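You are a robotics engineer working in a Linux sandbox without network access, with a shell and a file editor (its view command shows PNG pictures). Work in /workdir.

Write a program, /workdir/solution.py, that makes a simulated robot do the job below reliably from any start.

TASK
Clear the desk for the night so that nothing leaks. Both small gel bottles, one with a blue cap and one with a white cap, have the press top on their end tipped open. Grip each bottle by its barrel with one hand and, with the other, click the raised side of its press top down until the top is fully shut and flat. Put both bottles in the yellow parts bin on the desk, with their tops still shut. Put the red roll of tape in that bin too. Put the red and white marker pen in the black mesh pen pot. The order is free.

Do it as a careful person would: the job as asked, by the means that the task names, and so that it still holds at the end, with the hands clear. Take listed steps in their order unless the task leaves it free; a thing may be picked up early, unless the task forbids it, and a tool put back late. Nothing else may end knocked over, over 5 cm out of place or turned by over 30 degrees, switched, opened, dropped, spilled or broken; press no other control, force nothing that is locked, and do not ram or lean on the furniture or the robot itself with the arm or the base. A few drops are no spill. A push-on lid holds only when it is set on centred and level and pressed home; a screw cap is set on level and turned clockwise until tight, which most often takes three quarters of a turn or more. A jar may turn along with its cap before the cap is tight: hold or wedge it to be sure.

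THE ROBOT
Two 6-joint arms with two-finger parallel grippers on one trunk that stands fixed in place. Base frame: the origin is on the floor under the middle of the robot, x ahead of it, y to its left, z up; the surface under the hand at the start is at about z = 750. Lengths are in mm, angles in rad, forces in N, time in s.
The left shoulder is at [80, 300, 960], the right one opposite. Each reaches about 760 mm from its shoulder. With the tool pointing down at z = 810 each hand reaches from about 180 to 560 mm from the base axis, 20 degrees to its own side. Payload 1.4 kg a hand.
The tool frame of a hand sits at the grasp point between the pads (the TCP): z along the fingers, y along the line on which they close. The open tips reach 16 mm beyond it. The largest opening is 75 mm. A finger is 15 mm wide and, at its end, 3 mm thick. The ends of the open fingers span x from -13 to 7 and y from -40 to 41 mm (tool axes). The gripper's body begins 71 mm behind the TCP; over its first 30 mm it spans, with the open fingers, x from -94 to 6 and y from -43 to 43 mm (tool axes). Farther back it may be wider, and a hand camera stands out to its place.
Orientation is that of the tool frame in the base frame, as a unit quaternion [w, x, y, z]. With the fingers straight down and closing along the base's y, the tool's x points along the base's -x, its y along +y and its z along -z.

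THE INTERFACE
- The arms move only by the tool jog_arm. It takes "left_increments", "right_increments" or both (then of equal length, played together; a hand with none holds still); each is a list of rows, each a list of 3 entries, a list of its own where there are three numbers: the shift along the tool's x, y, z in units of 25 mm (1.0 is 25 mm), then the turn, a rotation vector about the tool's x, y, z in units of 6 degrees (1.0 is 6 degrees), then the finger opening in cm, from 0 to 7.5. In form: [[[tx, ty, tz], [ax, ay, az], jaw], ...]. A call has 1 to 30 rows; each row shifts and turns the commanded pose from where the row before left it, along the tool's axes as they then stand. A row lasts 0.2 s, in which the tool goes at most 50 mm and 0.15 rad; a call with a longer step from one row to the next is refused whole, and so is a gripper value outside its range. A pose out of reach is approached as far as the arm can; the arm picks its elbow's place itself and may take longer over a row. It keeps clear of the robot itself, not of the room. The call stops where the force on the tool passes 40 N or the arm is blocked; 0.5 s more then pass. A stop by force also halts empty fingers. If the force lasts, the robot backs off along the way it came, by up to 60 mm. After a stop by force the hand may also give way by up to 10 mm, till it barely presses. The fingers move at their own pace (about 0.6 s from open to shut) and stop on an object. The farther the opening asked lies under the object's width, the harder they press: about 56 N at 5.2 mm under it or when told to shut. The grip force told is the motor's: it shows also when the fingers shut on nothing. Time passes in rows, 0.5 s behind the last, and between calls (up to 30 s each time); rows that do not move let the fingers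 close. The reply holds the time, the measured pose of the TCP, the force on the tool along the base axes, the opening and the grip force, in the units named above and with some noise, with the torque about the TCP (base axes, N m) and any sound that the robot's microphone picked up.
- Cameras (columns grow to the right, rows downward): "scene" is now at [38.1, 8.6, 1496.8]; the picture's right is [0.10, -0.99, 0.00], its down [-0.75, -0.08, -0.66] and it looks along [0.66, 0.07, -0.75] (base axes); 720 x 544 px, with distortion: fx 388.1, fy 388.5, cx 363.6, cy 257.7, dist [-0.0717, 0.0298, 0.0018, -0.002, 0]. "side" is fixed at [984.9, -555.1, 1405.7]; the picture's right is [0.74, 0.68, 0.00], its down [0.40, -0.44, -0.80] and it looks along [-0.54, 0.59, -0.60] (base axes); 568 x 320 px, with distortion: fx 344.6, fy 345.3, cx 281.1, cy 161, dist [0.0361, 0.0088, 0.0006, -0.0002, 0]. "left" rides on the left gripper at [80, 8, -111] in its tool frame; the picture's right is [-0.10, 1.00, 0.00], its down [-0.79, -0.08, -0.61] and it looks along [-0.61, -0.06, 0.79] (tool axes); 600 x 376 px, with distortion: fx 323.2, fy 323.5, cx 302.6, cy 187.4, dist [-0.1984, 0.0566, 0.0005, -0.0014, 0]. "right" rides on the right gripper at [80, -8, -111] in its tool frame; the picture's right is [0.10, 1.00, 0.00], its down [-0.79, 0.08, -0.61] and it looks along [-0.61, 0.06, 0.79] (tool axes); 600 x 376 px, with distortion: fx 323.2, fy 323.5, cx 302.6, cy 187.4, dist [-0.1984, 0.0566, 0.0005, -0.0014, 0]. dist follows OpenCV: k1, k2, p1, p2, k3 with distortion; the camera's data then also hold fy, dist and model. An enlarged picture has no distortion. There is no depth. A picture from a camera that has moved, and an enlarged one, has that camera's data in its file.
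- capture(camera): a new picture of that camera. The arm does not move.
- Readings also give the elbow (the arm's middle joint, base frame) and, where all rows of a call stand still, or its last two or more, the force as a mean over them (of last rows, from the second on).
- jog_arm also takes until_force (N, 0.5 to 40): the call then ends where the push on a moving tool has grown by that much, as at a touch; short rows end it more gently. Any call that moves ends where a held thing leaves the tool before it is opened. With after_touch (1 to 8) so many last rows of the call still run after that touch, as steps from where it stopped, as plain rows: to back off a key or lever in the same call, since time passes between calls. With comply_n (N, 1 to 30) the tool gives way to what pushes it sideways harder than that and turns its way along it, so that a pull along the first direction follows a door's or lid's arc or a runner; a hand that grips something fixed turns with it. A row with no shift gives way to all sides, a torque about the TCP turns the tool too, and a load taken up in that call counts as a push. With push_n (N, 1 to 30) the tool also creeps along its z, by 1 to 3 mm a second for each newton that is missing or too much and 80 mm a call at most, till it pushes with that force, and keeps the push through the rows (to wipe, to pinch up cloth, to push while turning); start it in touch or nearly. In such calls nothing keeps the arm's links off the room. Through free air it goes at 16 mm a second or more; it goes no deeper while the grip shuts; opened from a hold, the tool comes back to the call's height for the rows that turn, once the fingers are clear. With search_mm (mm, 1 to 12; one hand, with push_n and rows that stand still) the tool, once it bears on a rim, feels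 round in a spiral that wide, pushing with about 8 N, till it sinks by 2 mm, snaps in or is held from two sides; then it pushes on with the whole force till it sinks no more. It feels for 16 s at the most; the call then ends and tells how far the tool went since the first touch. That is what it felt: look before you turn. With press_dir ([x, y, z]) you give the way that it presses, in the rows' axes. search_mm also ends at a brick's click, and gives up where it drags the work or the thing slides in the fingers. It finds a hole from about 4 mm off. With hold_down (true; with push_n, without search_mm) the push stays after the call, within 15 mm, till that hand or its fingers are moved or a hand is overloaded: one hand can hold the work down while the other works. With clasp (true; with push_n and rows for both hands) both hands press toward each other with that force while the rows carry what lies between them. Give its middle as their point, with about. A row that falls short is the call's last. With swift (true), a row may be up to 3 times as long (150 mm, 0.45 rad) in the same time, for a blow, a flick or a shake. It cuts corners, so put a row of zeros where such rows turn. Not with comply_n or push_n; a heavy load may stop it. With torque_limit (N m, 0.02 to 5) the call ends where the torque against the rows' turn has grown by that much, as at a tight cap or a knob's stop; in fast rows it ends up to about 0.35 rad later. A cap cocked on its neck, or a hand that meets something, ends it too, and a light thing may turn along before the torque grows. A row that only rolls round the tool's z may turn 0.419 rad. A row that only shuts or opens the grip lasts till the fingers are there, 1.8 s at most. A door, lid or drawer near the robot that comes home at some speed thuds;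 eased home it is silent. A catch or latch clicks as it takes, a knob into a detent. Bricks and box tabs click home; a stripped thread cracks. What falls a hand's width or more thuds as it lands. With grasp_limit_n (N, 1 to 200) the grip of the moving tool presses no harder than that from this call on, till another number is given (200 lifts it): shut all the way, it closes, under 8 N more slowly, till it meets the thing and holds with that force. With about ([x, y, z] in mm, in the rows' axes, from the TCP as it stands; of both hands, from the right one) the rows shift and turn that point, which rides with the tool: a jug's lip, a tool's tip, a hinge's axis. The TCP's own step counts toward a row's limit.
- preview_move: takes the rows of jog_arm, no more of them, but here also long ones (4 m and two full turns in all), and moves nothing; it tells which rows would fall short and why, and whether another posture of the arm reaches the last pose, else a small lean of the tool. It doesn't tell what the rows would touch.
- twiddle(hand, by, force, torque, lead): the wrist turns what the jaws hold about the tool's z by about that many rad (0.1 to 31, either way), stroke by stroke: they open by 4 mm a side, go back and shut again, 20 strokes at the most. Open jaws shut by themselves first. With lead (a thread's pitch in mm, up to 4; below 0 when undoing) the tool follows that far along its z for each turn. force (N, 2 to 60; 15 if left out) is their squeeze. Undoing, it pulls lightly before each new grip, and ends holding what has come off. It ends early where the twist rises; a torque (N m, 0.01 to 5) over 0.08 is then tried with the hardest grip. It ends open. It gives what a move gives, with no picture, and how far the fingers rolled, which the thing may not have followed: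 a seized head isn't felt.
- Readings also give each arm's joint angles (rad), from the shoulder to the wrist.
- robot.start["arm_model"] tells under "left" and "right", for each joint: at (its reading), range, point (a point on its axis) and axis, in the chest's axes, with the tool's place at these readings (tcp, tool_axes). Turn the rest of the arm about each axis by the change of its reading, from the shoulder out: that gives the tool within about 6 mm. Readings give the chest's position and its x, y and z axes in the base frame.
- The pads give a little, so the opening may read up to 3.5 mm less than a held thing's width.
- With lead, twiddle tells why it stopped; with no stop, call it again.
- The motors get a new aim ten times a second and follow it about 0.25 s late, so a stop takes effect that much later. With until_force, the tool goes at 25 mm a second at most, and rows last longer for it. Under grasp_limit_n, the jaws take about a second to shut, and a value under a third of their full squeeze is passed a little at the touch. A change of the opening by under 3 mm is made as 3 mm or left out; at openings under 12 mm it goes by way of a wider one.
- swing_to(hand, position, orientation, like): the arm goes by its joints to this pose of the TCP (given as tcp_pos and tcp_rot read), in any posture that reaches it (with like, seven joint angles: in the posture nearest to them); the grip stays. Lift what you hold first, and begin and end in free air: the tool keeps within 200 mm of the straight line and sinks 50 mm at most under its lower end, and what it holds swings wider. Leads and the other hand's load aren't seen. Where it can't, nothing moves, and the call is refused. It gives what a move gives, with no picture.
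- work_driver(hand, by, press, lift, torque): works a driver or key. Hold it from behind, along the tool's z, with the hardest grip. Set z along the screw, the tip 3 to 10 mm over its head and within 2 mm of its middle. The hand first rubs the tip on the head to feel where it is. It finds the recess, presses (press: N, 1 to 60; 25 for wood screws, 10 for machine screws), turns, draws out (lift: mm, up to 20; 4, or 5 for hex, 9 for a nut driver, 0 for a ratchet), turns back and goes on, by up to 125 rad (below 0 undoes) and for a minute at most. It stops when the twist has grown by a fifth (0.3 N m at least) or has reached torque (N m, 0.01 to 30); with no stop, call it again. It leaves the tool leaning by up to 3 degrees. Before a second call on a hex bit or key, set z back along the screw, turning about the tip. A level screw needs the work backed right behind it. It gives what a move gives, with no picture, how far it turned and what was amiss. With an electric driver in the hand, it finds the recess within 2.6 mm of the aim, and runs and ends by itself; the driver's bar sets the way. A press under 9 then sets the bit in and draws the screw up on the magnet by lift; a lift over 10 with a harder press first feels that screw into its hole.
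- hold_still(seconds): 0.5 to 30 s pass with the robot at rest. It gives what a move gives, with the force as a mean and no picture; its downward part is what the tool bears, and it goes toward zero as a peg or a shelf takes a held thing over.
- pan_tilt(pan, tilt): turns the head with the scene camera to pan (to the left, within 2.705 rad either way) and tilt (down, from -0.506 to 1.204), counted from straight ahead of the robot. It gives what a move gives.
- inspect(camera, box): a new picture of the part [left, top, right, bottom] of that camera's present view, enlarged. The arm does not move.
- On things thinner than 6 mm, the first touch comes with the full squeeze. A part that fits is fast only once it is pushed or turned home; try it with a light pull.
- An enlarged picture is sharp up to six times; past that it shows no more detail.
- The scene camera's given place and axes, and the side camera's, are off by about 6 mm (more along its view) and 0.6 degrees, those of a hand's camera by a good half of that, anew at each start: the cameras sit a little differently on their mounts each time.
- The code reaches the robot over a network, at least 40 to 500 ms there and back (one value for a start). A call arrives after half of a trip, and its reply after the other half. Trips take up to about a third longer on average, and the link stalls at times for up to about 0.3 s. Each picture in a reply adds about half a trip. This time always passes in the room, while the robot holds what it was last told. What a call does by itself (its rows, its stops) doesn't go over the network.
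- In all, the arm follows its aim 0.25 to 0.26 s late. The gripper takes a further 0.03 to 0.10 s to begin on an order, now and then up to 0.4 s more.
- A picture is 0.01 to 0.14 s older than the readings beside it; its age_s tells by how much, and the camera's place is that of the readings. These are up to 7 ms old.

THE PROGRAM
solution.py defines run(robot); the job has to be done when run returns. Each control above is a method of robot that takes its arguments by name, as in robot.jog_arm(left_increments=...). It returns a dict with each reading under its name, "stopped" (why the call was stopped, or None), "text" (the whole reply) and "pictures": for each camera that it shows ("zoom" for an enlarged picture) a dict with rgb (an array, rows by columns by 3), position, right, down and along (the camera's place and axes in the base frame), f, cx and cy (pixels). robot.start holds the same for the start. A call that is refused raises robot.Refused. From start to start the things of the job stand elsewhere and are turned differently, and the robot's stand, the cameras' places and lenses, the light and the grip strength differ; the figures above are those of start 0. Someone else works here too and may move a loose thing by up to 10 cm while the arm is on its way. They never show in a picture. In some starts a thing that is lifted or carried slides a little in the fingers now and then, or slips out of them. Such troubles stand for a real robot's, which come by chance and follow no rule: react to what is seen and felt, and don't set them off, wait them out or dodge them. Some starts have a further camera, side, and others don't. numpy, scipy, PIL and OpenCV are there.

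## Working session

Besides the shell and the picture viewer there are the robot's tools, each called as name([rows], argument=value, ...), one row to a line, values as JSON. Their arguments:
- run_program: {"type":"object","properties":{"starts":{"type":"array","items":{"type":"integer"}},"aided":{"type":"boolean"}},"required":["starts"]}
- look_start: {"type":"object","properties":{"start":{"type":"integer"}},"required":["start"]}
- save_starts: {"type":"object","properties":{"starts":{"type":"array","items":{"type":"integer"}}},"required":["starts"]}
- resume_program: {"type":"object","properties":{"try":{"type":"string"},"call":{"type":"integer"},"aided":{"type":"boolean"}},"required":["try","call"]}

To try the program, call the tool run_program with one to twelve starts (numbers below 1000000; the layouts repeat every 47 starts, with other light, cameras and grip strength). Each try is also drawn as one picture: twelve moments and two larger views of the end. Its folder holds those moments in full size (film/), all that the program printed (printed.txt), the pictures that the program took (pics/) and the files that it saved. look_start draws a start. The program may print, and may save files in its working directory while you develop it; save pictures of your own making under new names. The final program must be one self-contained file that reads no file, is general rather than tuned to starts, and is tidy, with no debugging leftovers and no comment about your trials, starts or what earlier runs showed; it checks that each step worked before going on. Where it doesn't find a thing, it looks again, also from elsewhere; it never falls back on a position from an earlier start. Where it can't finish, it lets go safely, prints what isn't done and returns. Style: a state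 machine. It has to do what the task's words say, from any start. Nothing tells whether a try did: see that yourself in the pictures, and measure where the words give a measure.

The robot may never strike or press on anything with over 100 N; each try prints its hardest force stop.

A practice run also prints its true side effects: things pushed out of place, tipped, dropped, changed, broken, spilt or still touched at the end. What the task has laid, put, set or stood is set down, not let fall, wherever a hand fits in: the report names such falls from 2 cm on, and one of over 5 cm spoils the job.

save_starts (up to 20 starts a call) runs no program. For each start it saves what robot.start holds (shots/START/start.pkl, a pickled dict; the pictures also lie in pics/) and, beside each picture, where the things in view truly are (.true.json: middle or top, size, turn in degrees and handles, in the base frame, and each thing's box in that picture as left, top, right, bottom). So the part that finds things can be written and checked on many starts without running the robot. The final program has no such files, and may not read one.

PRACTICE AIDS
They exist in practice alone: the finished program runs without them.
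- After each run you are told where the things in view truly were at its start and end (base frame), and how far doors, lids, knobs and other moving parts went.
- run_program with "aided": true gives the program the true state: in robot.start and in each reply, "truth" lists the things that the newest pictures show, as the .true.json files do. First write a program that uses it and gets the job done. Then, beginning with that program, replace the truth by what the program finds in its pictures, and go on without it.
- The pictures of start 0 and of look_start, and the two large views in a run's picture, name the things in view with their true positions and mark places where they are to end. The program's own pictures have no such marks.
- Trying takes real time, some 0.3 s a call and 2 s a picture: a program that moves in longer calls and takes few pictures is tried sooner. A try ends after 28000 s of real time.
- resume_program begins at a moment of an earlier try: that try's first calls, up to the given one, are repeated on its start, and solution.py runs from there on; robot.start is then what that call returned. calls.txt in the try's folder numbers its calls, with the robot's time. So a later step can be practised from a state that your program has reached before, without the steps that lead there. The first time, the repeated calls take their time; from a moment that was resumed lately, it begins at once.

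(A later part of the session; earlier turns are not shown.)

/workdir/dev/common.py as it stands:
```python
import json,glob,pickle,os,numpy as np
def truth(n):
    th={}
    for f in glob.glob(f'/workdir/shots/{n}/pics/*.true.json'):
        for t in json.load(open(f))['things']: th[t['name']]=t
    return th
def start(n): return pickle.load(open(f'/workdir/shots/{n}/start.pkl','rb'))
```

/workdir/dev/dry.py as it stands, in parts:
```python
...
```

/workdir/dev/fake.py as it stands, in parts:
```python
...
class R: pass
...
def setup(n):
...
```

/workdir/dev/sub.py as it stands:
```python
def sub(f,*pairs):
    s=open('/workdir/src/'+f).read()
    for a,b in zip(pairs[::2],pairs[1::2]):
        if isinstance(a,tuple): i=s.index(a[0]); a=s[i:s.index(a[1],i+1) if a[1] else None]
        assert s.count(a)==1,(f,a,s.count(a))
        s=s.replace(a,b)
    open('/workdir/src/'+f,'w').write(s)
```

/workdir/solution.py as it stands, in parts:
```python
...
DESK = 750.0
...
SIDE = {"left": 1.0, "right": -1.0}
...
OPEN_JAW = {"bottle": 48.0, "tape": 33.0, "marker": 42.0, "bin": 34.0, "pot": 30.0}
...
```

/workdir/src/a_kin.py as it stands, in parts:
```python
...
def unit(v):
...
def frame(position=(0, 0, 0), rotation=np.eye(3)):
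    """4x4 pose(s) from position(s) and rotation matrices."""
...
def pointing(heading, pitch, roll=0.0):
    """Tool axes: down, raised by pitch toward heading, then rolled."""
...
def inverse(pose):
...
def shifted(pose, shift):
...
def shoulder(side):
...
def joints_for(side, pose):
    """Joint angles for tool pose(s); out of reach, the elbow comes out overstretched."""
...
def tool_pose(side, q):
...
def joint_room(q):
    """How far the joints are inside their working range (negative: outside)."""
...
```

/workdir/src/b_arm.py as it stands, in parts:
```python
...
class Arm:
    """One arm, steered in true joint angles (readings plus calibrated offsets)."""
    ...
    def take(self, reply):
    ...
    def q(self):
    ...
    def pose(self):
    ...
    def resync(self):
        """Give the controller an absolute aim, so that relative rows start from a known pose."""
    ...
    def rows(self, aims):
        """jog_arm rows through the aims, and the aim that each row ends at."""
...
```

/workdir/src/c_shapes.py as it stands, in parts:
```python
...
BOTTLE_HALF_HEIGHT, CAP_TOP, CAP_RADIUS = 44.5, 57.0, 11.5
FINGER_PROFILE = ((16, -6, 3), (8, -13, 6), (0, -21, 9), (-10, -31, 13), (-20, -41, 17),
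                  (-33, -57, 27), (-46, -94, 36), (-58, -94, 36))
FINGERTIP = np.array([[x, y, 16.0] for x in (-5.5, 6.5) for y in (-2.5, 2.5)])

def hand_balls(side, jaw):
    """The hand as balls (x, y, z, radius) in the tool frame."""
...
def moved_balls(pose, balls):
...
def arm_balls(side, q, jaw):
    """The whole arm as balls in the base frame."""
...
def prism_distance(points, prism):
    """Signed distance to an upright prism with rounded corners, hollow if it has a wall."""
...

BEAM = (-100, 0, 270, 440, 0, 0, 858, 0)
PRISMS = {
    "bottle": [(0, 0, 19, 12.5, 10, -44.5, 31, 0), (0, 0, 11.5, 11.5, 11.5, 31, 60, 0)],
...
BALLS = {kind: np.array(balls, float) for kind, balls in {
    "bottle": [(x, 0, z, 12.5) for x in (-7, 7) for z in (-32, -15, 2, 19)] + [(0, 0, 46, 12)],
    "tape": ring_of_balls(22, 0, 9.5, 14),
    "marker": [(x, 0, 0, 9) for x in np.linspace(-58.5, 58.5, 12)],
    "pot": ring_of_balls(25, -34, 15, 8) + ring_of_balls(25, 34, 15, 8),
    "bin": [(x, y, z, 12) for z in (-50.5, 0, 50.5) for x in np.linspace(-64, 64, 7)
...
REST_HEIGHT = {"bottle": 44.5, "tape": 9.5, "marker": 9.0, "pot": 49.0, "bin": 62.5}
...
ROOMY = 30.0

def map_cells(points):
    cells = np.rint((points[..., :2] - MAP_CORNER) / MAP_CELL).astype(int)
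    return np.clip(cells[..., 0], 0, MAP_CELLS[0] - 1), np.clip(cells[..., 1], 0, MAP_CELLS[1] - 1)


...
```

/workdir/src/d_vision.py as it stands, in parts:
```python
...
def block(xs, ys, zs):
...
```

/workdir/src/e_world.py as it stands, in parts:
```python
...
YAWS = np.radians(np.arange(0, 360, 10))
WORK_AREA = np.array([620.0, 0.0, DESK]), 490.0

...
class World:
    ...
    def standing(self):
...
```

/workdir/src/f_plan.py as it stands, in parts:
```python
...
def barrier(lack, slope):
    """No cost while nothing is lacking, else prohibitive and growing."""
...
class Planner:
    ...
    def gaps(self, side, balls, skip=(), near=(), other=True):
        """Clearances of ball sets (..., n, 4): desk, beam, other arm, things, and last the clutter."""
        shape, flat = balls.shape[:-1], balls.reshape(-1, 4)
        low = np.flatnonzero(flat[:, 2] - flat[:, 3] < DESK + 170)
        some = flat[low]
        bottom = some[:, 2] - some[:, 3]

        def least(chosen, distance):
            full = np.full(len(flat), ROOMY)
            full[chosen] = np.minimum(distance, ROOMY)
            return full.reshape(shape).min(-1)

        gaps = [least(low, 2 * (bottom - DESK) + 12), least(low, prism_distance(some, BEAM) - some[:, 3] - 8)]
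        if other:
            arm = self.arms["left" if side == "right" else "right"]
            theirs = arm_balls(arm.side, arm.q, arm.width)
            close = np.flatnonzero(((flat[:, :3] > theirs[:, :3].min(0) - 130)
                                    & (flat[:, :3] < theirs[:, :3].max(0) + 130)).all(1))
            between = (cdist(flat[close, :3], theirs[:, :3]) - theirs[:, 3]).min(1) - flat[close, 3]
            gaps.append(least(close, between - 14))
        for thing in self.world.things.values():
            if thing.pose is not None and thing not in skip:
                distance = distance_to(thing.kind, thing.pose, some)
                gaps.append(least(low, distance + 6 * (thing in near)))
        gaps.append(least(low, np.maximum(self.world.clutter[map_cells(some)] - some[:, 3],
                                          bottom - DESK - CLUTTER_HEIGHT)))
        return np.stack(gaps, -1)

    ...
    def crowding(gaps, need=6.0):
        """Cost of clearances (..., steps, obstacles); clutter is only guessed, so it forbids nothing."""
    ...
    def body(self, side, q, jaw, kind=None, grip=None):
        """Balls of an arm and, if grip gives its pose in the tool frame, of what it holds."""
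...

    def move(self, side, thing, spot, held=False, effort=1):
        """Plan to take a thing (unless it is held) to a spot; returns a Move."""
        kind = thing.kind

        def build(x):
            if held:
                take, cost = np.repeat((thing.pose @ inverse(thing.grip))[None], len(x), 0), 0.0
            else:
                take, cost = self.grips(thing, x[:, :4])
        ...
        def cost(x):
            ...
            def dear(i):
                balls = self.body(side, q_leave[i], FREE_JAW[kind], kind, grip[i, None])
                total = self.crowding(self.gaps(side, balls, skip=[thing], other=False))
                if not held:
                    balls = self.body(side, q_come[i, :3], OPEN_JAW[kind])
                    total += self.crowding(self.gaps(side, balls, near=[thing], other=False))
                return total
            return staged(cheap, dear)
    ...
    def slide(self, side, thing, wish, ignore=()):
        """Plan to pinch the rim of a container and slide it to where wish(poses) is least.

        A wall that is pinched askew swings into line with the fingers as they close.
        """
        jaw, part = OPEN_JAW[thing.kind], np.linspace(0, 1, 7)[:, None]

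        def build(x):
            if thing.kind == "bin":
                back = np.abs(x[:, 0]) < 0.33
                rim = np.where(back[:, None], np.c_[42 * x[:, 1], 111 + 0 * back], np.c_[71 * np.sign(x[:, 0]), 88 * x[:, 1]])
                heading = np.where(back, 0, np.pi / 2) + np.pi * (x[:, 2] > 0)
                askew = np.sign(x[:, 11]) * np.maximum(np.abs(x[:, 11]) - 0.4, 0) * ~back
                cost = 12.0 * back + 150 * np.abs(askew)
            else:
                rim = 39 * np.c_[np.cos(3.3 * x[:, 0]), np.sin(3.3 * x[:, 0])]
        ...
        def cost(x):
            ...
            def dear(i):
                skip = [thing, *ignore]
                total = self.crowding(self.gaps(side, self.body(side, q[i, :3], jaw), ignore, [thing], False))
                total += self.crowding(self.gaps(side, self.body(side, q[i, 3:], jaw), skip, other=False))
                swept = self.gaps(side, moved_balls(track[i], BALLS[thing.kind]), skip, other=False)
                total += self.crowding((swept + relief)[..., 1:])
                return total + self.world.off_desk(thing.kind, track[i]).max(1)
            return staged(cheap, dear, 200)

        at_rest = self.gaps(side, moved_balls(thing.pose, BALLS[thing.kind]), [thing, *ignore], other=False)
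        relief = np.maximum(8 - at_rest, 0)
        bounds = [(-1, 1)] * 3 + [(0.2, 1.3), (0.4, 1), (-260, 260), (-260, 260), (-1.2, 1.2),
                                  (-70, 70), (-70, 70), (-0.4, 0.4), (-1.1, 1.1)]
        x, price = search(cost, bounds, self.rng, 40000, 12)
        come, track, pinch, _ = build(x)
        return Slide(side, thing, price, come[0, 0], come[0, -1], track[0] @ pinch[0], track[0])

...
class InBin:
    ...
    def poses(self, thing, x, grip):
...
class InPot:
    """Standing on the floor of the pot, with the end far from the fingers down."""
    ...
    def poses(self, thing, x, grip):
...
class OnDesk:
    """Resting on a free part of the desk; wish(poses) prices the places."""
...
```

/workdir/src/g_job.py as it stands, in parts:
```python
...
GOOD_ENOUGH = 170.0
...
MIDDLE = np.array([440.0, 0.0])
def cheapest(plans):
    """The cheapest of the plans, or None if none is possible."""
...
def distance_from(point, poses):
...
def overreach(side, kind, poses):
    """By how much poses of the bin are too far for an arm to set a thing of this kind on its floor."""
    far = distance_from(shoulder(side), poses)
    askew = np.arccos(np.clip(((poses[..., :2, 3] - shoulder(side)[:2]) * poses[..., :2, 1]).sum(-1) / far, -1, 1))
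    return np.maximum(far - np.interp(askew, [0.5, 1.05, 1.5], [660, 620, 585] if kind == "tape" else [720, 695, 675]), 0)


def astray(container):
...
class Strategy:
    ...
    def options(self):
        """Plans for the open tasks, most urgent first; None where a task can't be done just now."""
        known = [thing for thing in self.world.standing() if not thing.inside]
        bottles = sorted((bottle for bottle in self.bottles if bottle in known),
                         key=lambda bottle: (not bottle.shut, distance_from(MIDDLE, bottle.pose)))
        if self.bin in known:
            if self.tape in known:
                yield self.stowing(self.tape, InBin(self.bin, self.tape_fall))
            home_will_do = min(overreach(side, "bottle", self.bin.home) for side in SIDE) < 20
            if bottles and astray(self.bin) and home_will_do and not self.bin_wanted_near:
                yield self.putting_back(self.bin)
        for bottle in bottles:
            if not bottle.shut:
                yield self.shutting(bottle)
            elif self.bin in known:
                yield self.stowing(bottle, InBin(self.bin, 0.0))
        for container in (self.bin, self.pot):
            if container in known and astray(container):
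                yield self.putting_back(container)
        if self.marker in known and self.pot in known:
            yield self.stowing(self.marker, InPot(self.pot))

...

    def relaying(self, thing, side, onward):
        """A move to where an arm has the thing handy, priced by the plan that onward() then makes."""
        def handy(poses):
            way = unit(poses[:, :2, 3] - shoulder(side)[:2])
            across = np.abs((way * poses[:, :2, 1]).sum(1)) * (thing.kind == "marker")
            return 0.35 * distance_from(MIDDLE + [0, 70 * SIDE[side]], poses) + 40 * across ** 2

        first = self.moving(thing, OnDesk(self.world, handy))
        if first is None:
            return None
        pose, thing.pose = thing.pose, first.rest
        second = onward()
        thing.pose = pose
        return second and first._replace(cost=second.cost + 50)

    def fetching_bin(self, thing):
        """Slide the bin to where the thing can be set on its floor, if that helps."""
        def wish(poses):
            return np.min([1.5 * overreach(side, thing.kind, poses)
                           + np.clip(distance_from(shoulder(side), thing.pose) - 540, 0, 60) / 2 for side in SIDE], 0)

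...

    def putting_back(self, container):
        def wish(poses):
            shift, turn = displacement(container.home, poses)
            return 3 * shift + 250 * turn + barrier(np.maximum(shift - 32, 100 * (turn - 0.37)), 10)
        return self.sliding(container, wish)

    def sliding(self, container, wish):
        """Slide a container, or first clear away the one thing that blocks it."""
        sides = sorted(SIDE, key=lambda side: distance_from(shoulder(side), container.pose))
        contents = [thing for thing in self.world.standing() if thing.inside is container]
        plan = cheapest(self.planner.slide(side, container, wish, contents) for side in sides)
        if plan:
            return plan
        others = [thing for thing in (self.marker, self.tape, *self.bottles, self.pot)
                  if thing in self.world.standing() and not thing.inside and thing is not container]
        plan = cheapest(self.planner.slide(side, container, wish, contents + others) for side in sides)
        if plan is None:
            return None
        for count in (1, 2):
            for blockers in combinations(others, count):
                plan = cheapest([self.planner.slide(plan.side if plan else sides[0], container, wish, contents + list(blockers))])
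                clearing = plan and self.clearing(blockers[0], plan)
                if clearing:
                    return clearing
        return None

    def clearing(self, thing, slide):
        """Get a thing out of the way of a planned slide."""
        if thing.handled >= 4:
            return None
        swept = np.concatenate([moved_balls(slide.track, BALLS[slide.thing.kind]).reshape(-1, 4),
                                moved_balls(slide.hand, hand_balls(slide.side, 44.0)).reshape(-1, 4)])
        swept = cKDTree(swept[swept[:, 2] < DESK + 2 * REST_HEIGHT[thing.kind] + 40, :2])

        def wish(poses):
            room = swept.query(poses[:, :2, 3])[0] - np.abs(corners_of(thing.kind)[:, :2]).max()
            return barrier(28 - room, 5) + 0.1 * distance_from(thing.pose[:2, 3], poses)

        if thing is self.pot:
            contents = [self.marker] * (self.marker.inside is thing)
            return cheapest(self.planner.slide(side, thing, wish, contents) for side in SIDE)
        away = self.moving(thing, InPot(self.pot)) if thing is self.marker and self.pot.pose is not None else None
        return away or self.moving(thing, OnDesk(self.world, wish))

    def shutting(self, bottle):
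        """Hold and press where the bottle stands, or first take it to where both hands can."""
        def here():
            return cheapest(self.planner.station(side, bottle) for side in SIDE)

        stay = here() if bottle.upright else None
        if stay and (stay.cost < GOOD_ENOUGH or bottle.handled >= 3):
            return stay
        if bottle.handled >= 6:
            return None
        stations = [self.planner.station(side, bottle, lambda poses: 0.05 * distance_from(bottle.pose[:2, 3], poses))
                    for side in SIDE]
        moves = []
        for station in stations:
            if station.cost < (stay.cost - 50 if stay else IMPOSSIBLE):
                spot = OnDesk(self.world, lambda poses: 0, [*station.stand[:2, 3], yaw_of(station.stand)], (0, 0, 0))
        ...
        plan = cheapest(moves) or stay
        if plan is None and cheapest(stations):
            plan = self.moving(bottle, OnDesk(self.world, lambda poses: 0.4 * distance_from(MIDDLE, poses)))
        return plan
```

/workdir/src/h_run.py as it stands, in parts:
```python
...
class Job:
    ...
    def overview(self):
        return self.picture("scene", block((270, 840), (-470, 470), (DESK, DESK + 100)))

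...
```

View /workdir/view/w2.png

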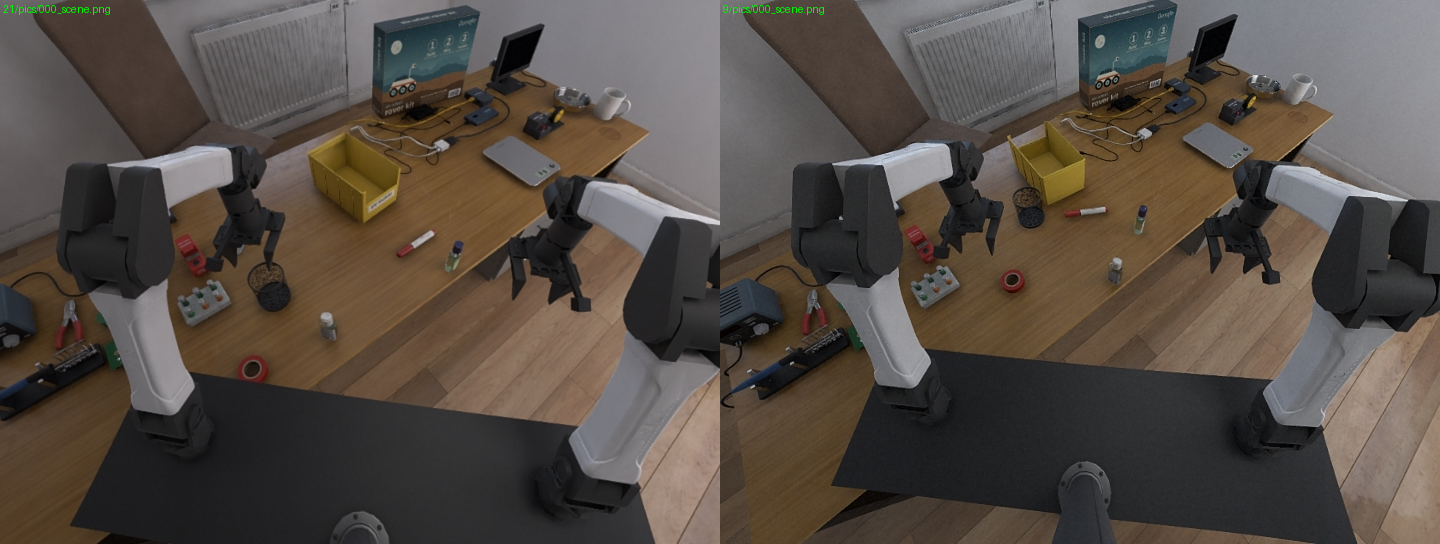

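```bash
cd /workdir; export OMP_NUM_THREADS=1; cat > dev/s2.py <<'EOF'
exec(open('/workdir/dev/fake.py').read())
def show(w,P,m):
    t=m.thing; q=joints_for(m.side,np.array([m.take,m.before])); b=P.body(m.side,q,OPEN_JAW[t.kind]); g=P.gaps(m.side,b,near=[t],other=False)
    print(m.side,'%.0f'%m.cost,'q',np.degrees(q[0]),'room %.2f'%joint_room(q).min(),'z',m.take[:3,2]*100,'y',m.take[:3,1]*100,m.take[:3,3]); print(g)
    return b
w,P=setup(9); m=w.things['marker']; show(w,P,P.move('left',m,OnDesk(w,lambda p:0),effort=2))
w,P=setup(21); m=w.things['tape']
for s in SIDE:
    b=show(w,P,P.move(s,m,OnDesk(w,lambda p:0),effort=2))[0]; d=prism_distance(b,BEAM)-b[:,3]; print(b[d.argmin()],d.argmin(),len(b))
EOF
python3 dev/s2.py; python3 - <<'EOF'
import pickle,numpy as np
s=pickle.load(open('/workdir/shots/21/start.pkl','rb')); print([k for k in s]); print({k:v for k,v in s['arm_model'].items() if k not in('left','right')})
EOF
```

```text
left 1239 q [ 14.   74.7  41.1  33.2  51.7 -52. ] room 0.25 z [ 24.2 -69.8 -67.3] y [96.3 25.8  7.9] [638.   78.2 768.8]
[[14.  30.  30.  30.  30.  16.5 -6.5 15.7 30. ]
 [30.  30.  30.  30.  30.  30.   3.6  9.7 30. ]]
left 1097 q [  9.4  13.8 147.4  23.6  87.5  27.9] room 0.34 z [ -8.9  -3.  -99.6] y [-32.   94.7   0. ] [213.4 246.4 768.6]
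[[16.3  6.2 30.  30.   3.7 30.  30.  30.  18.8]
 [30.  21.9 30.  30.  30.  30.  30.  30.  24. ]]
[140.1 230.  892.2  20. ] 98 111
right 1254 q [ 72.2  73.4  37.5  43.7  82.4 -15.5] room 0.18 z [  0.5  44.5 -89.5] y [-100.     1.1    0. ] [230.4 262.9 768.4]
[[14.  -0.3 30.  30.   8.1 30.  30.  30.  -1.2]
 [30.   1.3 30.  30.  30.  30.  30.  30.  20. ]]
[195.7 244.7 823.9  18. ] 60 111
['stopped', 'text', 'clock', 'left_tcp_pos', 'left_tcp_rot', 'left_force', 'left_ft_torque', 'left_grip_width', 'left_gripper_force', 'left_joint angles', 'left_elbow', 'right_tcp_pos', 'right_tcp_rot', 'right_force', 'right_ft_torque', 'right_grip_width', 'right_gripper_force', 'right_joint angles', 'right_elbow', 'chest position', 'chest axes', 'head pan, tilt', 'pictures', 'arm_model']
{}
```

```bash
cd /workdir; export OMP_NUM_THREADS=1; cat > dev/p3.py <<'EOF'

def run(robot):
    a=Arm(robot,'left',np.zeros(6)); a.resync()
    def ok(T):
        q=joints_for('left',T)
        if joint_room(q)<-.03: return None
        P=[tool_pose('left',a.aim),shifted(T,[40,0,70]),T]; rows=[]
        for A,B in zip(P,P[1:]):
            m=inverse(A)@B; rows.append([(m[:3,3]/25).tolist(),(np.degrees(Rotation.from_matrix(m[:3,:3]).as_rotvec())/6).tolist(),3.3])
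        t=robot.preview_move(left_increments=rows)['text']; ok.t=t
        return 'short' not in t and 'out of reach' not in t
    first=True
    for z in (769,800):
      for pitch in (-.25,0,.2):
        for roll in (0,.7,1.4,-1.4):
            lo,hi=170,330; f=lambda x:frame([x,246,z],pointing(0,pitch,roll))
            for i in range(5):
                mid=(lo+hi)/2; r=ok(f(mid))
                if first and r is not None: print(ok.t[:300]); first=r
                if r: hi=mid
                else: lo=mid; why=r
            b=arm_balls('left',joints_for('left',f(hi)),33.); d=prism_distance(b,BEAM)-b[:,3]
            print(z,pitch,roll,hi,why,'gap %.0f ball %d'%(d.min(),d.argmin()),b[d.argmin()].round())
EOF
cat src/a_kin.py src/b_arm.py src/c_shapes.py src/d_vision.py dev/p3.py > solution.py
```

```text
(no output)
```

run_program(starts=[21])

```text
start 21: the program crashed; ended at 4 s after 6 calls; force stops 0; side effects: none; picture: runs/014_start21/film.png
truly, at the start (base frame, mm): hand gel bottle middle [542.0, -157.0, 794.0], turned -33.0 degrees; blue press top middle [542.0, -157.0, 850.0], turned to 20.0 degrees (shut 0.0, open 20.0); parts bin middle [786.0, 138.0, 812.0], turned -38.0 degrees; nearly empty gel bottle middle [313.0, 121.0, 794.0], turned 88.0 degrees; white press top middle [313.0, 121.0, 850.0], turned to 20.0 degrees (shut 0.0, open 20.0); insulating tape middle [207.0, 269.0, 759.0], turned -51.0 degrees; marker pen middle [605.0, -63.0, 759.0], turned 136.0 degrees; pen pot middle [392.0, 276.0, 799.0], turned -159.0 degrees; rechargeable battery middle [359.0, 400.0, 778.0], turned 140.0 degrees; rechargeable battery middle [385.0, 426.0, 778.0], turned 29.0 degrees; rechargeable battery middle [334.0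, 426.0, 778.0], turned 103.0 degrees; rechargeable battery middle [359.0, 451.0, 778.0], turned -8.0 degrees; battery rack middle [346.0, 438.0, 761.0], turned -45.0 degrees; white gel bottle cap middle [313.0, 121.0, 836.0], turned 88.0 degrees; rechargeable battery middle [308.0, 451.0, 778.0], turned 66.0 degrees; gel bottle cap middle [542.0, -157.0, 836.0], turned -33.0 degrees
truly, at the end (base frame, mm): hand gel bottle middle [542.0, -157.0, 794.0], turned -33.0 degrees; blue press top middle [542.0, -157.0, 850.0], turned to 20.0 degrees (shut 0.0, open 20.0); parts bin middle [786.0, 138.0, 812.0], turned -38.0 degrees; nearly empty gel bottle middle [313.0, 121.0, 794.0], turned 88.0 degrees; white press top middle [313.0, 121.0, 850.0], turned to 20.0 degrees (shut 0.0, open 20.0); insulating tape middle [207.0, 269.0, 759.0], turned -51.0 degrees; marker pen middle [605.0, -63.0, 759.0], turned 136.0 degrees; pen pot middle [392.0, 276.0, 799.0], turned -159.0 degrees; rechargeable battery middle [359.0, 400.0, 778.0], turned 140.0 degrees; rechargeable battery middle [385.0, 426.0, 778.0], turned 29.0 degrees; rechargeable battery middle [334.0, 426.0, 778.0], turned 103.0 degrees; rechargeable battery middle [359.0, 451.0, 778.0], turned -8.0 degrees; battery rack middle [346.0, 438.0, 761.0], turned -45.0 degrees; white gel bottle cap middle [313.0, 121.0, 836.0], turned 88.0 degrees; rechargeable battery middle [308.0, 451.0, 778.0], turned 66.0 degrees; gel bottle cap middle [542.0, -157.0, 836.0], turned -33.0 degrees
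truly, parts that move: blue press top turns from 0 (shut) to 20 (open) degrees: 20 at the start, 20 to 20 on the way, 20 at the end; white press top turns from 0 (shut) to 20 (open) degrees: 20 at the start, 20 to 20 on the way, 20 at the end
every row is in reach
every row is in reach
every row is in reach
every row is in reach
every row is in reach
Traceback (most recent call last):
  File "solution.py", line 686, in run
    print(z,pitch,roll,hi,why,'gap %.0f ball %d'%(d.min(),d.argmin()),b[d.argmin()].round())
                          ^^^
UnboundLocalError: cannot access local variable 'why' where it is not associated with a value
```

```bash
cd /workdir; sed -i 's/lo,hi=170,330;/lo,hi=130,290; why="";/; s/if first and r is not None: print(ok.t\[:300\]); first=r/if first and r is False: print(ok.t[:300]); first=False/' dev/p3.py; cat src/a_kin.py src/b_arm.py src/c_shapes.py src/d_vision.py dev/p3.py > solution.py
```

```text
(no output)
```

run_program(starts=[21], aided=true)

```text
start 21: the program ran to its end; ended at 61 s after 120 calls; force stops 0; side effects: none; picture: runs/015_start21/film.png
truly, at the start (base frame, mm): hand gel bottle middle [542.0, -157.0, 794.0], turned -33.0 degrees; blue press top middle [542.0, -157.0, 850.0], turned to 20.0 degrees (shut 0.0, open 20.0); parts bin middle [786.0, 138.0, 812.0], turned -38.0 degrees; nearly empty gel bottle middle [313.0, 121.0, 794.0], turned 88.0 degrees; white press top middle [313.0, 121.0, 850.0], turned to 20.0 degrees (shut 0.0, open 20.0); insulating tape middle [207.0, 269.0, 759.0], turned -51.0 degrees; marker pen middle [605.0, -63.0, 759.0], turned 136.0 degrees; pen pot middle [392.0, 276.0, 799.0], turned -159.0 degrees; rechargeable battery middle [359.0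, 400.0, 778.0], turned 140.0 degrees; rechargeable battery middle [385.0, 426.0, 778.0], turned 29.0 degrees; rechargeable battery middle [334.0, 426.0, 778.0], turned 103.0 degrees; rechargeable battery middle [359.0, 451.0, 778.0], turned -8.0 degrees; battery rack middle [346.0, 438.0, 761.0], turned -45.0 degrees; white gel bottle cap middle [313.0, 121.0, 836.0], turned 88.0 degrees; rechargeable battery middle [308.0, 451.0, 778.0], turned 66.0 degrees; gel bottle cap middle [542.0, -157.0, 836.0], turned -33.0 degrees
truly, at the end (base frame, mm): hand gel bottle middle [542.0, -157.0, 794.0], turned -33.0 degrees; blue press top middle [542.0, -157.0, 850.0], turned to 20.0 degrees (shut 0.0, open 20.0); parts bin middle [786.0, 138.0, 812.0], turned -38.0 degrees; nearly empty gel bottle middle [313.0, 121.0, 794.0], turned 88.0 degrees; white press top middle [313.0, 121.0, 850.0], turned to 20.0 degrees (shut 0.0, open 20.0); insulating tape middle [207.0, 269.0, 759.0], turned -51.0 degrees; marker pen middle [605.0, -63.0, 759.0], turned 136.0 degrees; pen pot middle [392.0, 276.0, 799.0], turned -159.0 degrees; rechargeable battery middle [359.0, 400.0, 778.0], turned 140.0 degrees; rechargeable battery middle [385.0, 426.0, 778.0], turned 29.0 degrees; rechargeable battery middle [334.0, 426.0, 778.0], turned 103.0 degrees; rechargeable battery middle [359.0, 451.0, 778.0], turned -8.0 degrees; battery rack middle [346.0, 438.0, 761.0], turned -45.0 degrees; white gel bottle cap middle [313.0, 121.0, 836.0], turned 88.0 degrees; rechargeable battery middle [308.0, 451.0, 778.0], turned 66.0 degrees; gel bottle cap middle [542.0, -157.0, 836.0], turned -33.0 degrees
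truly, parts that move: blue press top turns from 0 (shut) to 20 (open) degrees: 20 at the start, 20 to 20 on the way, 20 at the end; white press top turns from 0 (shut) to 20 (open) degrees: 20 at the start, 20 to 20 on the way, 20 at the end
left hand would fall short: row 2 (row 2: the arm would meet the robot's body; short by 72.0 mm and 0.0 rad; no clear posture reaches the last pose from here; it does with the tool turned by [0.0, 0.524, 0.0] rad about the base axes)
769 -0.25 0 170.0 False gap -11 ball 0 [159. 265. 755.   0.]
769 -0.25 0.7 195.0 False gap 3 ball 56 [191. 214. 818.  18.]
769 -0.25 1.4 215.0 False gap 7 ball 56 [195. 232. 822.  18.]
769 -0.25 -1.4 215.0 False gap 7 ball 52 [195. 260. 822.  18.]
769 0 0 200.0 False gap 7 ball 98 [114. 254. 885.  20.]
769 0 0.7 210.0 False gap 6 ball 56 [194. 214. 815.  18.]
769 0 1.4 230.0 False gap 9 ball 56 [197. 232. 815.  18.]
769 0 -1.4 230.0 False gap 9 ball 52 [197. 260. 815.  18.]
769 0.2 0 275.0 False gap -12 ball 98 [168. 254. 866.  20.]
769 0.2 0.7 220.0 False gap -7 ball 98 [138. 308. 871.  20.]
769 0.2 1.4 240.0 False gap 8 ball 64 [196. 232. 819.  18.]
769 0.2 -1.4 240.0 False gap 8 ball 60 [196. 260. 819.  18.]
800 -0.25 0 185.0 False gap 4 ball 0 [174. 266. 786.   0.]
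800 -0.25 0.7 200.0 False gap 8 ball 56 [196. 214. 849.  18.]
800 -0.25 1.4 210.0 False gap 2 ball 56 [190. 232. 853.  18.]
800 -0.25 -1.4 210.0 False gap 2 ball 52 [190. 260. 853.  18.]
800 0 0 210.0 False gap 30 ball 36 [209. 271. 820.   8.]
800 0 0.7 210.0 False gap 6 ball 56 [194. 214. 846.  18.]
800 0 1.4 230.0 False gap 9 ball 56 [197. 232. 846.  18.]
800 0 -1.4 230.0 False gap 9 ball 52 [197. 260. 846.  18.]
800 0.2 0 220.0 False gap 19 ball 98 [113. 254. 897.  20.]
800 0.2 0.7 220.0 False gap 5 ball 64 [193. 214. 854.  18.]
800 0.2 1.4 240.0 False gap 8 ball 64 [196. 232. 850.  18.]
800 0.2 -1.4 240.0 False gap 8 ball 60 [196. 260. 850.  18.]
```

```bash
cd /workdir; export OMP_NUM_THREADS=1; python3 - <<'EOF'
exec(open('/workdir/dev/sub.py').read())
sub('c_shapes.py',('FINGER_PROFILE = ','FINGERTIP ='),'''FINGER_PROFILE = ((16, -5, 3), (8, -12, 4.5), (0, -18, 6.5), (-10, -25, 10), (-20, -34, 14),
                  (-33, -55, 25), (-46, -94, 36), (-58, -94, 36))
''','for x in (-5.5, 6.5) for y in (-2.5, 2.5)','for x in (-4.0, 5.5) for y in (-2.0, 2.0)',
'BEAM = (-100, 0, 270, 440, 0, 0, 858, 0)\n','''TRUNK = [(-100, 0, 270, 440, 0, 0, 858, 0), (60, 300, 56, 56, 56, 0, 1000, 0), (60, -300, 56, 56, 56, 0, 1000, 0)]
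''','''def map_cells(''','''def trunk_gap(balls):
    """Clearance of each ball of a flat list from the robot's base plate and the columns on it."""
    gap = np.full(len(balls), ROOMY)
    near = np.flatnonzero(balls[:, 0] - balls[:, 3] < 220)
    gap[near] = np.min([prism_distance(balls[near], prism) for prism in TRUNK], 0) - balls[near, 3] - 6
    return np.where(balls[:, 3] < 45, gap, ROOMY)


def map_cells(''')
sub('f_plan.py','least(low, prism_distance(some, BEAM) - some[:, 3] - 8)]','least(slice(None), trunk_gap(flat))]',
'desk, beam, other arm','desk, trunk, other arm',
'def move(self, side, thing, spot, held=False, effort=1):','def move(self, side, thing, spot, held=False, effort=1, ignore=()):',
'''                    total += self.crowding(self.gaps(side, balls, near=[thing], other=False))
''','''                    total += self.crowding(self.gaps(side, balls, ignore, [thing], False))
                    as_read = self.body(side, q_come[i, 0] - self.arms[side].offsets, OPEN_JAW[kind])
                    total += barrier(3 - trunk_gap(as_read.reshape(-1, 4)).reshape(len(i), -1).min(1), 10)
''','''        jaw, part = OPEN_JAW[thing.kind], np.linspace(0, 1, 7)[:, None]
''','''        jaw, part = OPEN_JAW[thing.kind], np.linspace(0, 1, 7)[:, None]
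        skip = [thing, *ignore, *(other for other in self.world.standing() if other.inside is thing)]
''','''                skip = [thing, *ignore]
''','','BALLS[thing.kind]), [thing, *ignore], other=False)','BALLS[thing.kind]), skip, other=False)')
sub('g_job.py','''    return np.maximum(far - np.interp(askew, [0.5, 1.05, 1.5], [660, 620, 585] if kind == "tape" else [720, 695, 675]), 0)''',
'''    return far - np.interp(askew, [0.5, 1.05, 1.5], [660, 620, 585] if kind == "tape" else [715, 690, 670])''',
('        for container in (self.bin, self.pot):\n            if container in known','    def relaying('),'''        if self.bin in known and astray(self.bin):
            yield self.putting_back(self.bin)
        if self.marker in known and self.pot in known:
            yield self.stowing(self.marker, InPot(self.pot))
        if self.pot in known and astray(self.pot):
            yield self.putting_back(self.pot)

    def moving(self, thing, spot, ignore=()):
        return cheapest(self.planner.move(side, thing, spot, ignore=ignore) for side in SIDE)

    def loose(self, but):
        """The things that could be moved out of the way, the handiest first."""
        return [thing for thing in (self.marker, self.tape, *self.bottles, self.pot)
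                if thing.pose is not None and not thing.inside and thing is not but]

    def stowing(self, thing, spot):
        """Into the container at once, by way of the middle of the desk, or after fetching the bin."""
        direct = self.moving(thing, spot)
        if direct and direct.cost < GOOD_ENOUGH:
            return direct
        side = min(SIDE, key=lambda side: distance_from(shoulder(side), spot.container.pose))
        first = self.moving(thing, self.handy(thing, side))
        if not (direct or first):
            return self.freeing(thing)
        best = cheapest([direct, first and thing.handled < 5 and self.relayed(first, spot)])
        if spot.container is self.bin and self.bin.handled < 6 and not (best and best.cost < GOOD_ENOUGH + 50):
            fetch = self.fetching_bin(thing)
            self.bin_wanted_near |= bool(fetch) and thing.kind == "bottle"
            return fetch or best
        return best

    def handy(self, thing, side):
        """The middle of the desk, where both arms reach, and this one easily."""
        def wish(poses):
            way = unit(poses[:, :2, 3] - shoulder(side)[:2])
            across = (way * poses[:, :2, 1]).sum(1) * (thing.kind == "marker")
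            return 0.3 * distance_from(MIDDLE + [0, 70 * SIDE[side]], poses) + 40 * across ** 2
        return OnDesk(self.world, wish)

''',('    def relaying(','    def putting_back('),'''    def relayed(self, first, spot):
        """A first move, priced by the move to the spot that could follow it."""
        thing = first.thing
        pose, thing.pose = thing.pose, first.rest
        second = self.moving(thing, spot)
        thing.pose = pose
        return second and first._replace(cost=second.cost + 50)

    def freeing(self, thing):
        """Clear away what keeps the hands from gripping a thing."""
        for other in self.loose(thing):
            move = distance_from(thing.pose[:2, 3], other.pose) < 250 and self.moving(thing, self.handy(thing, "left"), [other])
            if move:
                hand = moved_balls(np.array([move.take, move.before]), hand_balls(move.side, OPEN_JAW[thing.kind]))
                return self.clearing(other, [hand])
        return None

    def fetching_bin(self, thing):
        """Slide the bin nearer, to where the thing can be set on its floor."""
        def too_far(poses):
            return np.array([overreach(side, thing.kind, poses) for side in SIDE])

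        now = too_far(self.bin.pose).min()
        relay = np.array([[np.clip(distance_from(shoulder(side), thing.pose) - 540, 0, 60) / 2] for side in SIDE])
        for allowed in sorted({min(12, now - 30), min(75, now - 30)}):
            def wish(poses):
                far = too_far(poses)
                return barrier(far.min(0) - allowed, 5) + (1.5 * np.maximum(far - min(0, now - 55), 0) + relay).min(0)

            plan = self.sliding(self.bin, wish)
            if plan:
                return plan
        return None

''',('    def sliding(','        def wish(poses):\n            room'),'''    def sliding(self, container, wish):
        """Slide a container, or first clear away what blocks it."""
        def slide(sides, ignore):
            return cheapest(self.planner.slide(side, container, wish, ignore) for side in sides)

        others = self.loose(container)
        plan = slide(SIDE, [])
        unblocked = not plan and slide(SIDE, others)
        for blockers in [*combinations(others, 1), *combinations(others, 2)] if unblocked else []:
            later = slide([unblocked.side], blockers)
            plan = later and self.clearing(blockers[0], [moved_balls(later.track, BALLS[container.kind]),
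                                                         moved_balls(later.hand, hand_balls(later.side, 44.0))])
            if plan:
                break
        return plan

    def clearing(self, thing, swept):
        """Get a thing out of the way of these sets of balls."""
        if thing.handled >= 4:
            return None
        swept = np.concatenate([balls.reshape(-1, 4) for balls in swept])
        swept = cKDTree(swept[swept[:, 2] < DESK + 2 * REST_HEIGHT[thing.kind] + 40, :2])

''','''            contents = [self.marker] * (self.marker.inside is thing)
            return cheapest(self.planner.slide(side, thing, wish, contents) for side in SIDE)''','''            return cheapest(self.planner.slide(side, thing, wish) for side in SIDE)''',
'''        if plan is None and cheapest(stations):
            plan = self.moving(bottle, OnDesk(self.world, lambda poses: 0.4 * distance_from(MIDDLE, poses)))
''','''        if plan is None and cheapest(stations):
            plan = self.moving(bottle, self.handy(bottle, cheapest(stations).side)) or self.freeing(bottle)
''')
sub('h_run.py','block((270, 840), (-470, 470), (DESK, DESK + 100))','block((190, 860), (-450, 450), (DESK, DESK + 60))')
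sub('e_world.py','np.array([620.0, 0.0, DESK]), 490.0','np.array([650.0, 0.0, DESK]), 490.0')
EOF
(timeout 570 python3 dev/dry.py 4 9 21 13 14 15 16 18 20 22 25 26 27 28 29  > view/dry1.txt 2>&1 &  timeout 570 python3 dev/dry.py 43 30 31 32 34 35 36 37 38 39 40 42 44 45 46 > view/dry2.txt 2>&1; wait); cat view/dry1.txt view/dry2.txt
```

```text
4 biL~32(112) taL>96 biL~36(0) whL!49 whL>42 blR.64 blL!20 biL~17(58) blL>40 biL~24(0) maL>34  40s
9 poL~43(137) biL~250(161) taL>111 whR.36 whR!21 whL>13 blR.44 blR!23 blL>28 biL~252(1) poL~17(161) maL.76 maR>25 DEAD DEAD DEAD ['put the pot back'] 105s
21 whL.38 whR!24 whL.100 whL>44 blR.44 blR!16 biR~49(199) blL>15 biR~47(2) maL>35 DEAD DEAD DEAD ['put the tape in the bin'] 96s
13 biL~32(163) taL>120 whL.53 whL!19 whL>26 blR.63 blL.61 blL!19 blL>37 biL~35(1) maL>37  27s
14 biR~24(73) taL>76 whL.51 whR!25 whL>39 blR.65 blR!21 blL>35 biR~30(1) maR>27  31s
15 biL~12(79) taL>73 whL!65 whL>33 blR.63 blL!20 blL>42 biL~19(0) maR.84 maL>34  26s
16 biR~45(107) taR>70 whL.34 whL!21 whR>29 blR!19 blR>42 biR~25(0) maL>61  41s
18 taR>86 whL!37 whR>30 blR.35 blL!18 blR>71 maR>25  25s
20 biL~25(116) taL>60 whL!27 whL>33 blR.49 blR!18 blR>41 biL~43(2) maR.80 maL>31  30s
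22 taL>90 whL.45 whL!21 whR>49 blR.64 blL!18 blL>48 maL>49  22s
25 biL~19(125) biL~24(191) taL>67 blL.72 blR!34 blL>16 whL.44 whL.55 whL!24 whL>34 biL~35(0) maL>35  59s
26 taL>99 whL.46 whR!27 whL>13 blR.62 blR!24 blL>50 maR>26  25s
27 taL>57 whL.43 whL!22 whL>29 blR.82 blR!19 blL>41 maR>26  26s
43 whR.55 whR!24 blR.88 blR!47 blR.26 maL.105 maL>54 DEAD DEAD DEAD ['put the blue bottle in the bin', 'put the white bottle in the bin', 'put the tape in the bin'] 384s
30 biL~32(157) biL~54(199) taL>115 whL.108 whL!66 whL>21 blR.92 blR!34 blL>29 biL~66(1) maL>36  35s
31 taL>90 whL.35 whL!17 whL>40 blR.25 blL!18 blL>79 maL.80 maL>31  24s
32 biL~37(111) taL>113 blR.42 blR!19 blL>27 whR.72 whR!20 whL>34 biL~31(0) maL>35  38s
34 taR>76 whL.38 whL!19 whR>22 blR.37 blR!17 blR>55 maR>28  30s
35 taR>93 whR.41 whR!22 whL>33 blR.24 blR.40 blR!22 blR>50 maR>25  41s
```

```bash
cd /workdir && wc -l src/*.py && ls dev runs
```

```text
  151 src/a_kin.py
  136 src/b_arm.py
  122 src/c_shapes.py
  262 src/d_vision.py
  284 src/e_world.py
  430 src/f_plan.py
  203 src/g_job.py
  377 src/h_run.py
 1965 total
dev:
X.pkl
camerr.py
colstat.py
common.py
crops.py
dr.py
dry.py
e2.py
e3.py
e4.py
e5.py
fake.py
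feas.py
grid.py
kin.py
lab.pkl
lib.py
mont.py
mv.py
p1.py
p2.py
p3.py
pose_12left.pkl
pose_12right.pkl
pose_3left.pkl
pose_3right.pkl
pose_43left.pkl
posed.pkl
ps.py
recs.pkl
s1.py
s2.py
sub.py
summ.py
t1.py
t2.py
t3.py
t4.py
tab.py
tab2.py
tk.py
vis0.py
w1.py
w10.py
w2.py
w3.py
w4.py
w5.py
w6.py
w7.py
w8.py
w9.py

runs:
004_start0
005_start5
006_start0
007_start22
008_start12
008_start3
008_start43
009_start1
010_start3
011_start3
012_start3
013_start3
014_start21
015_start21
```

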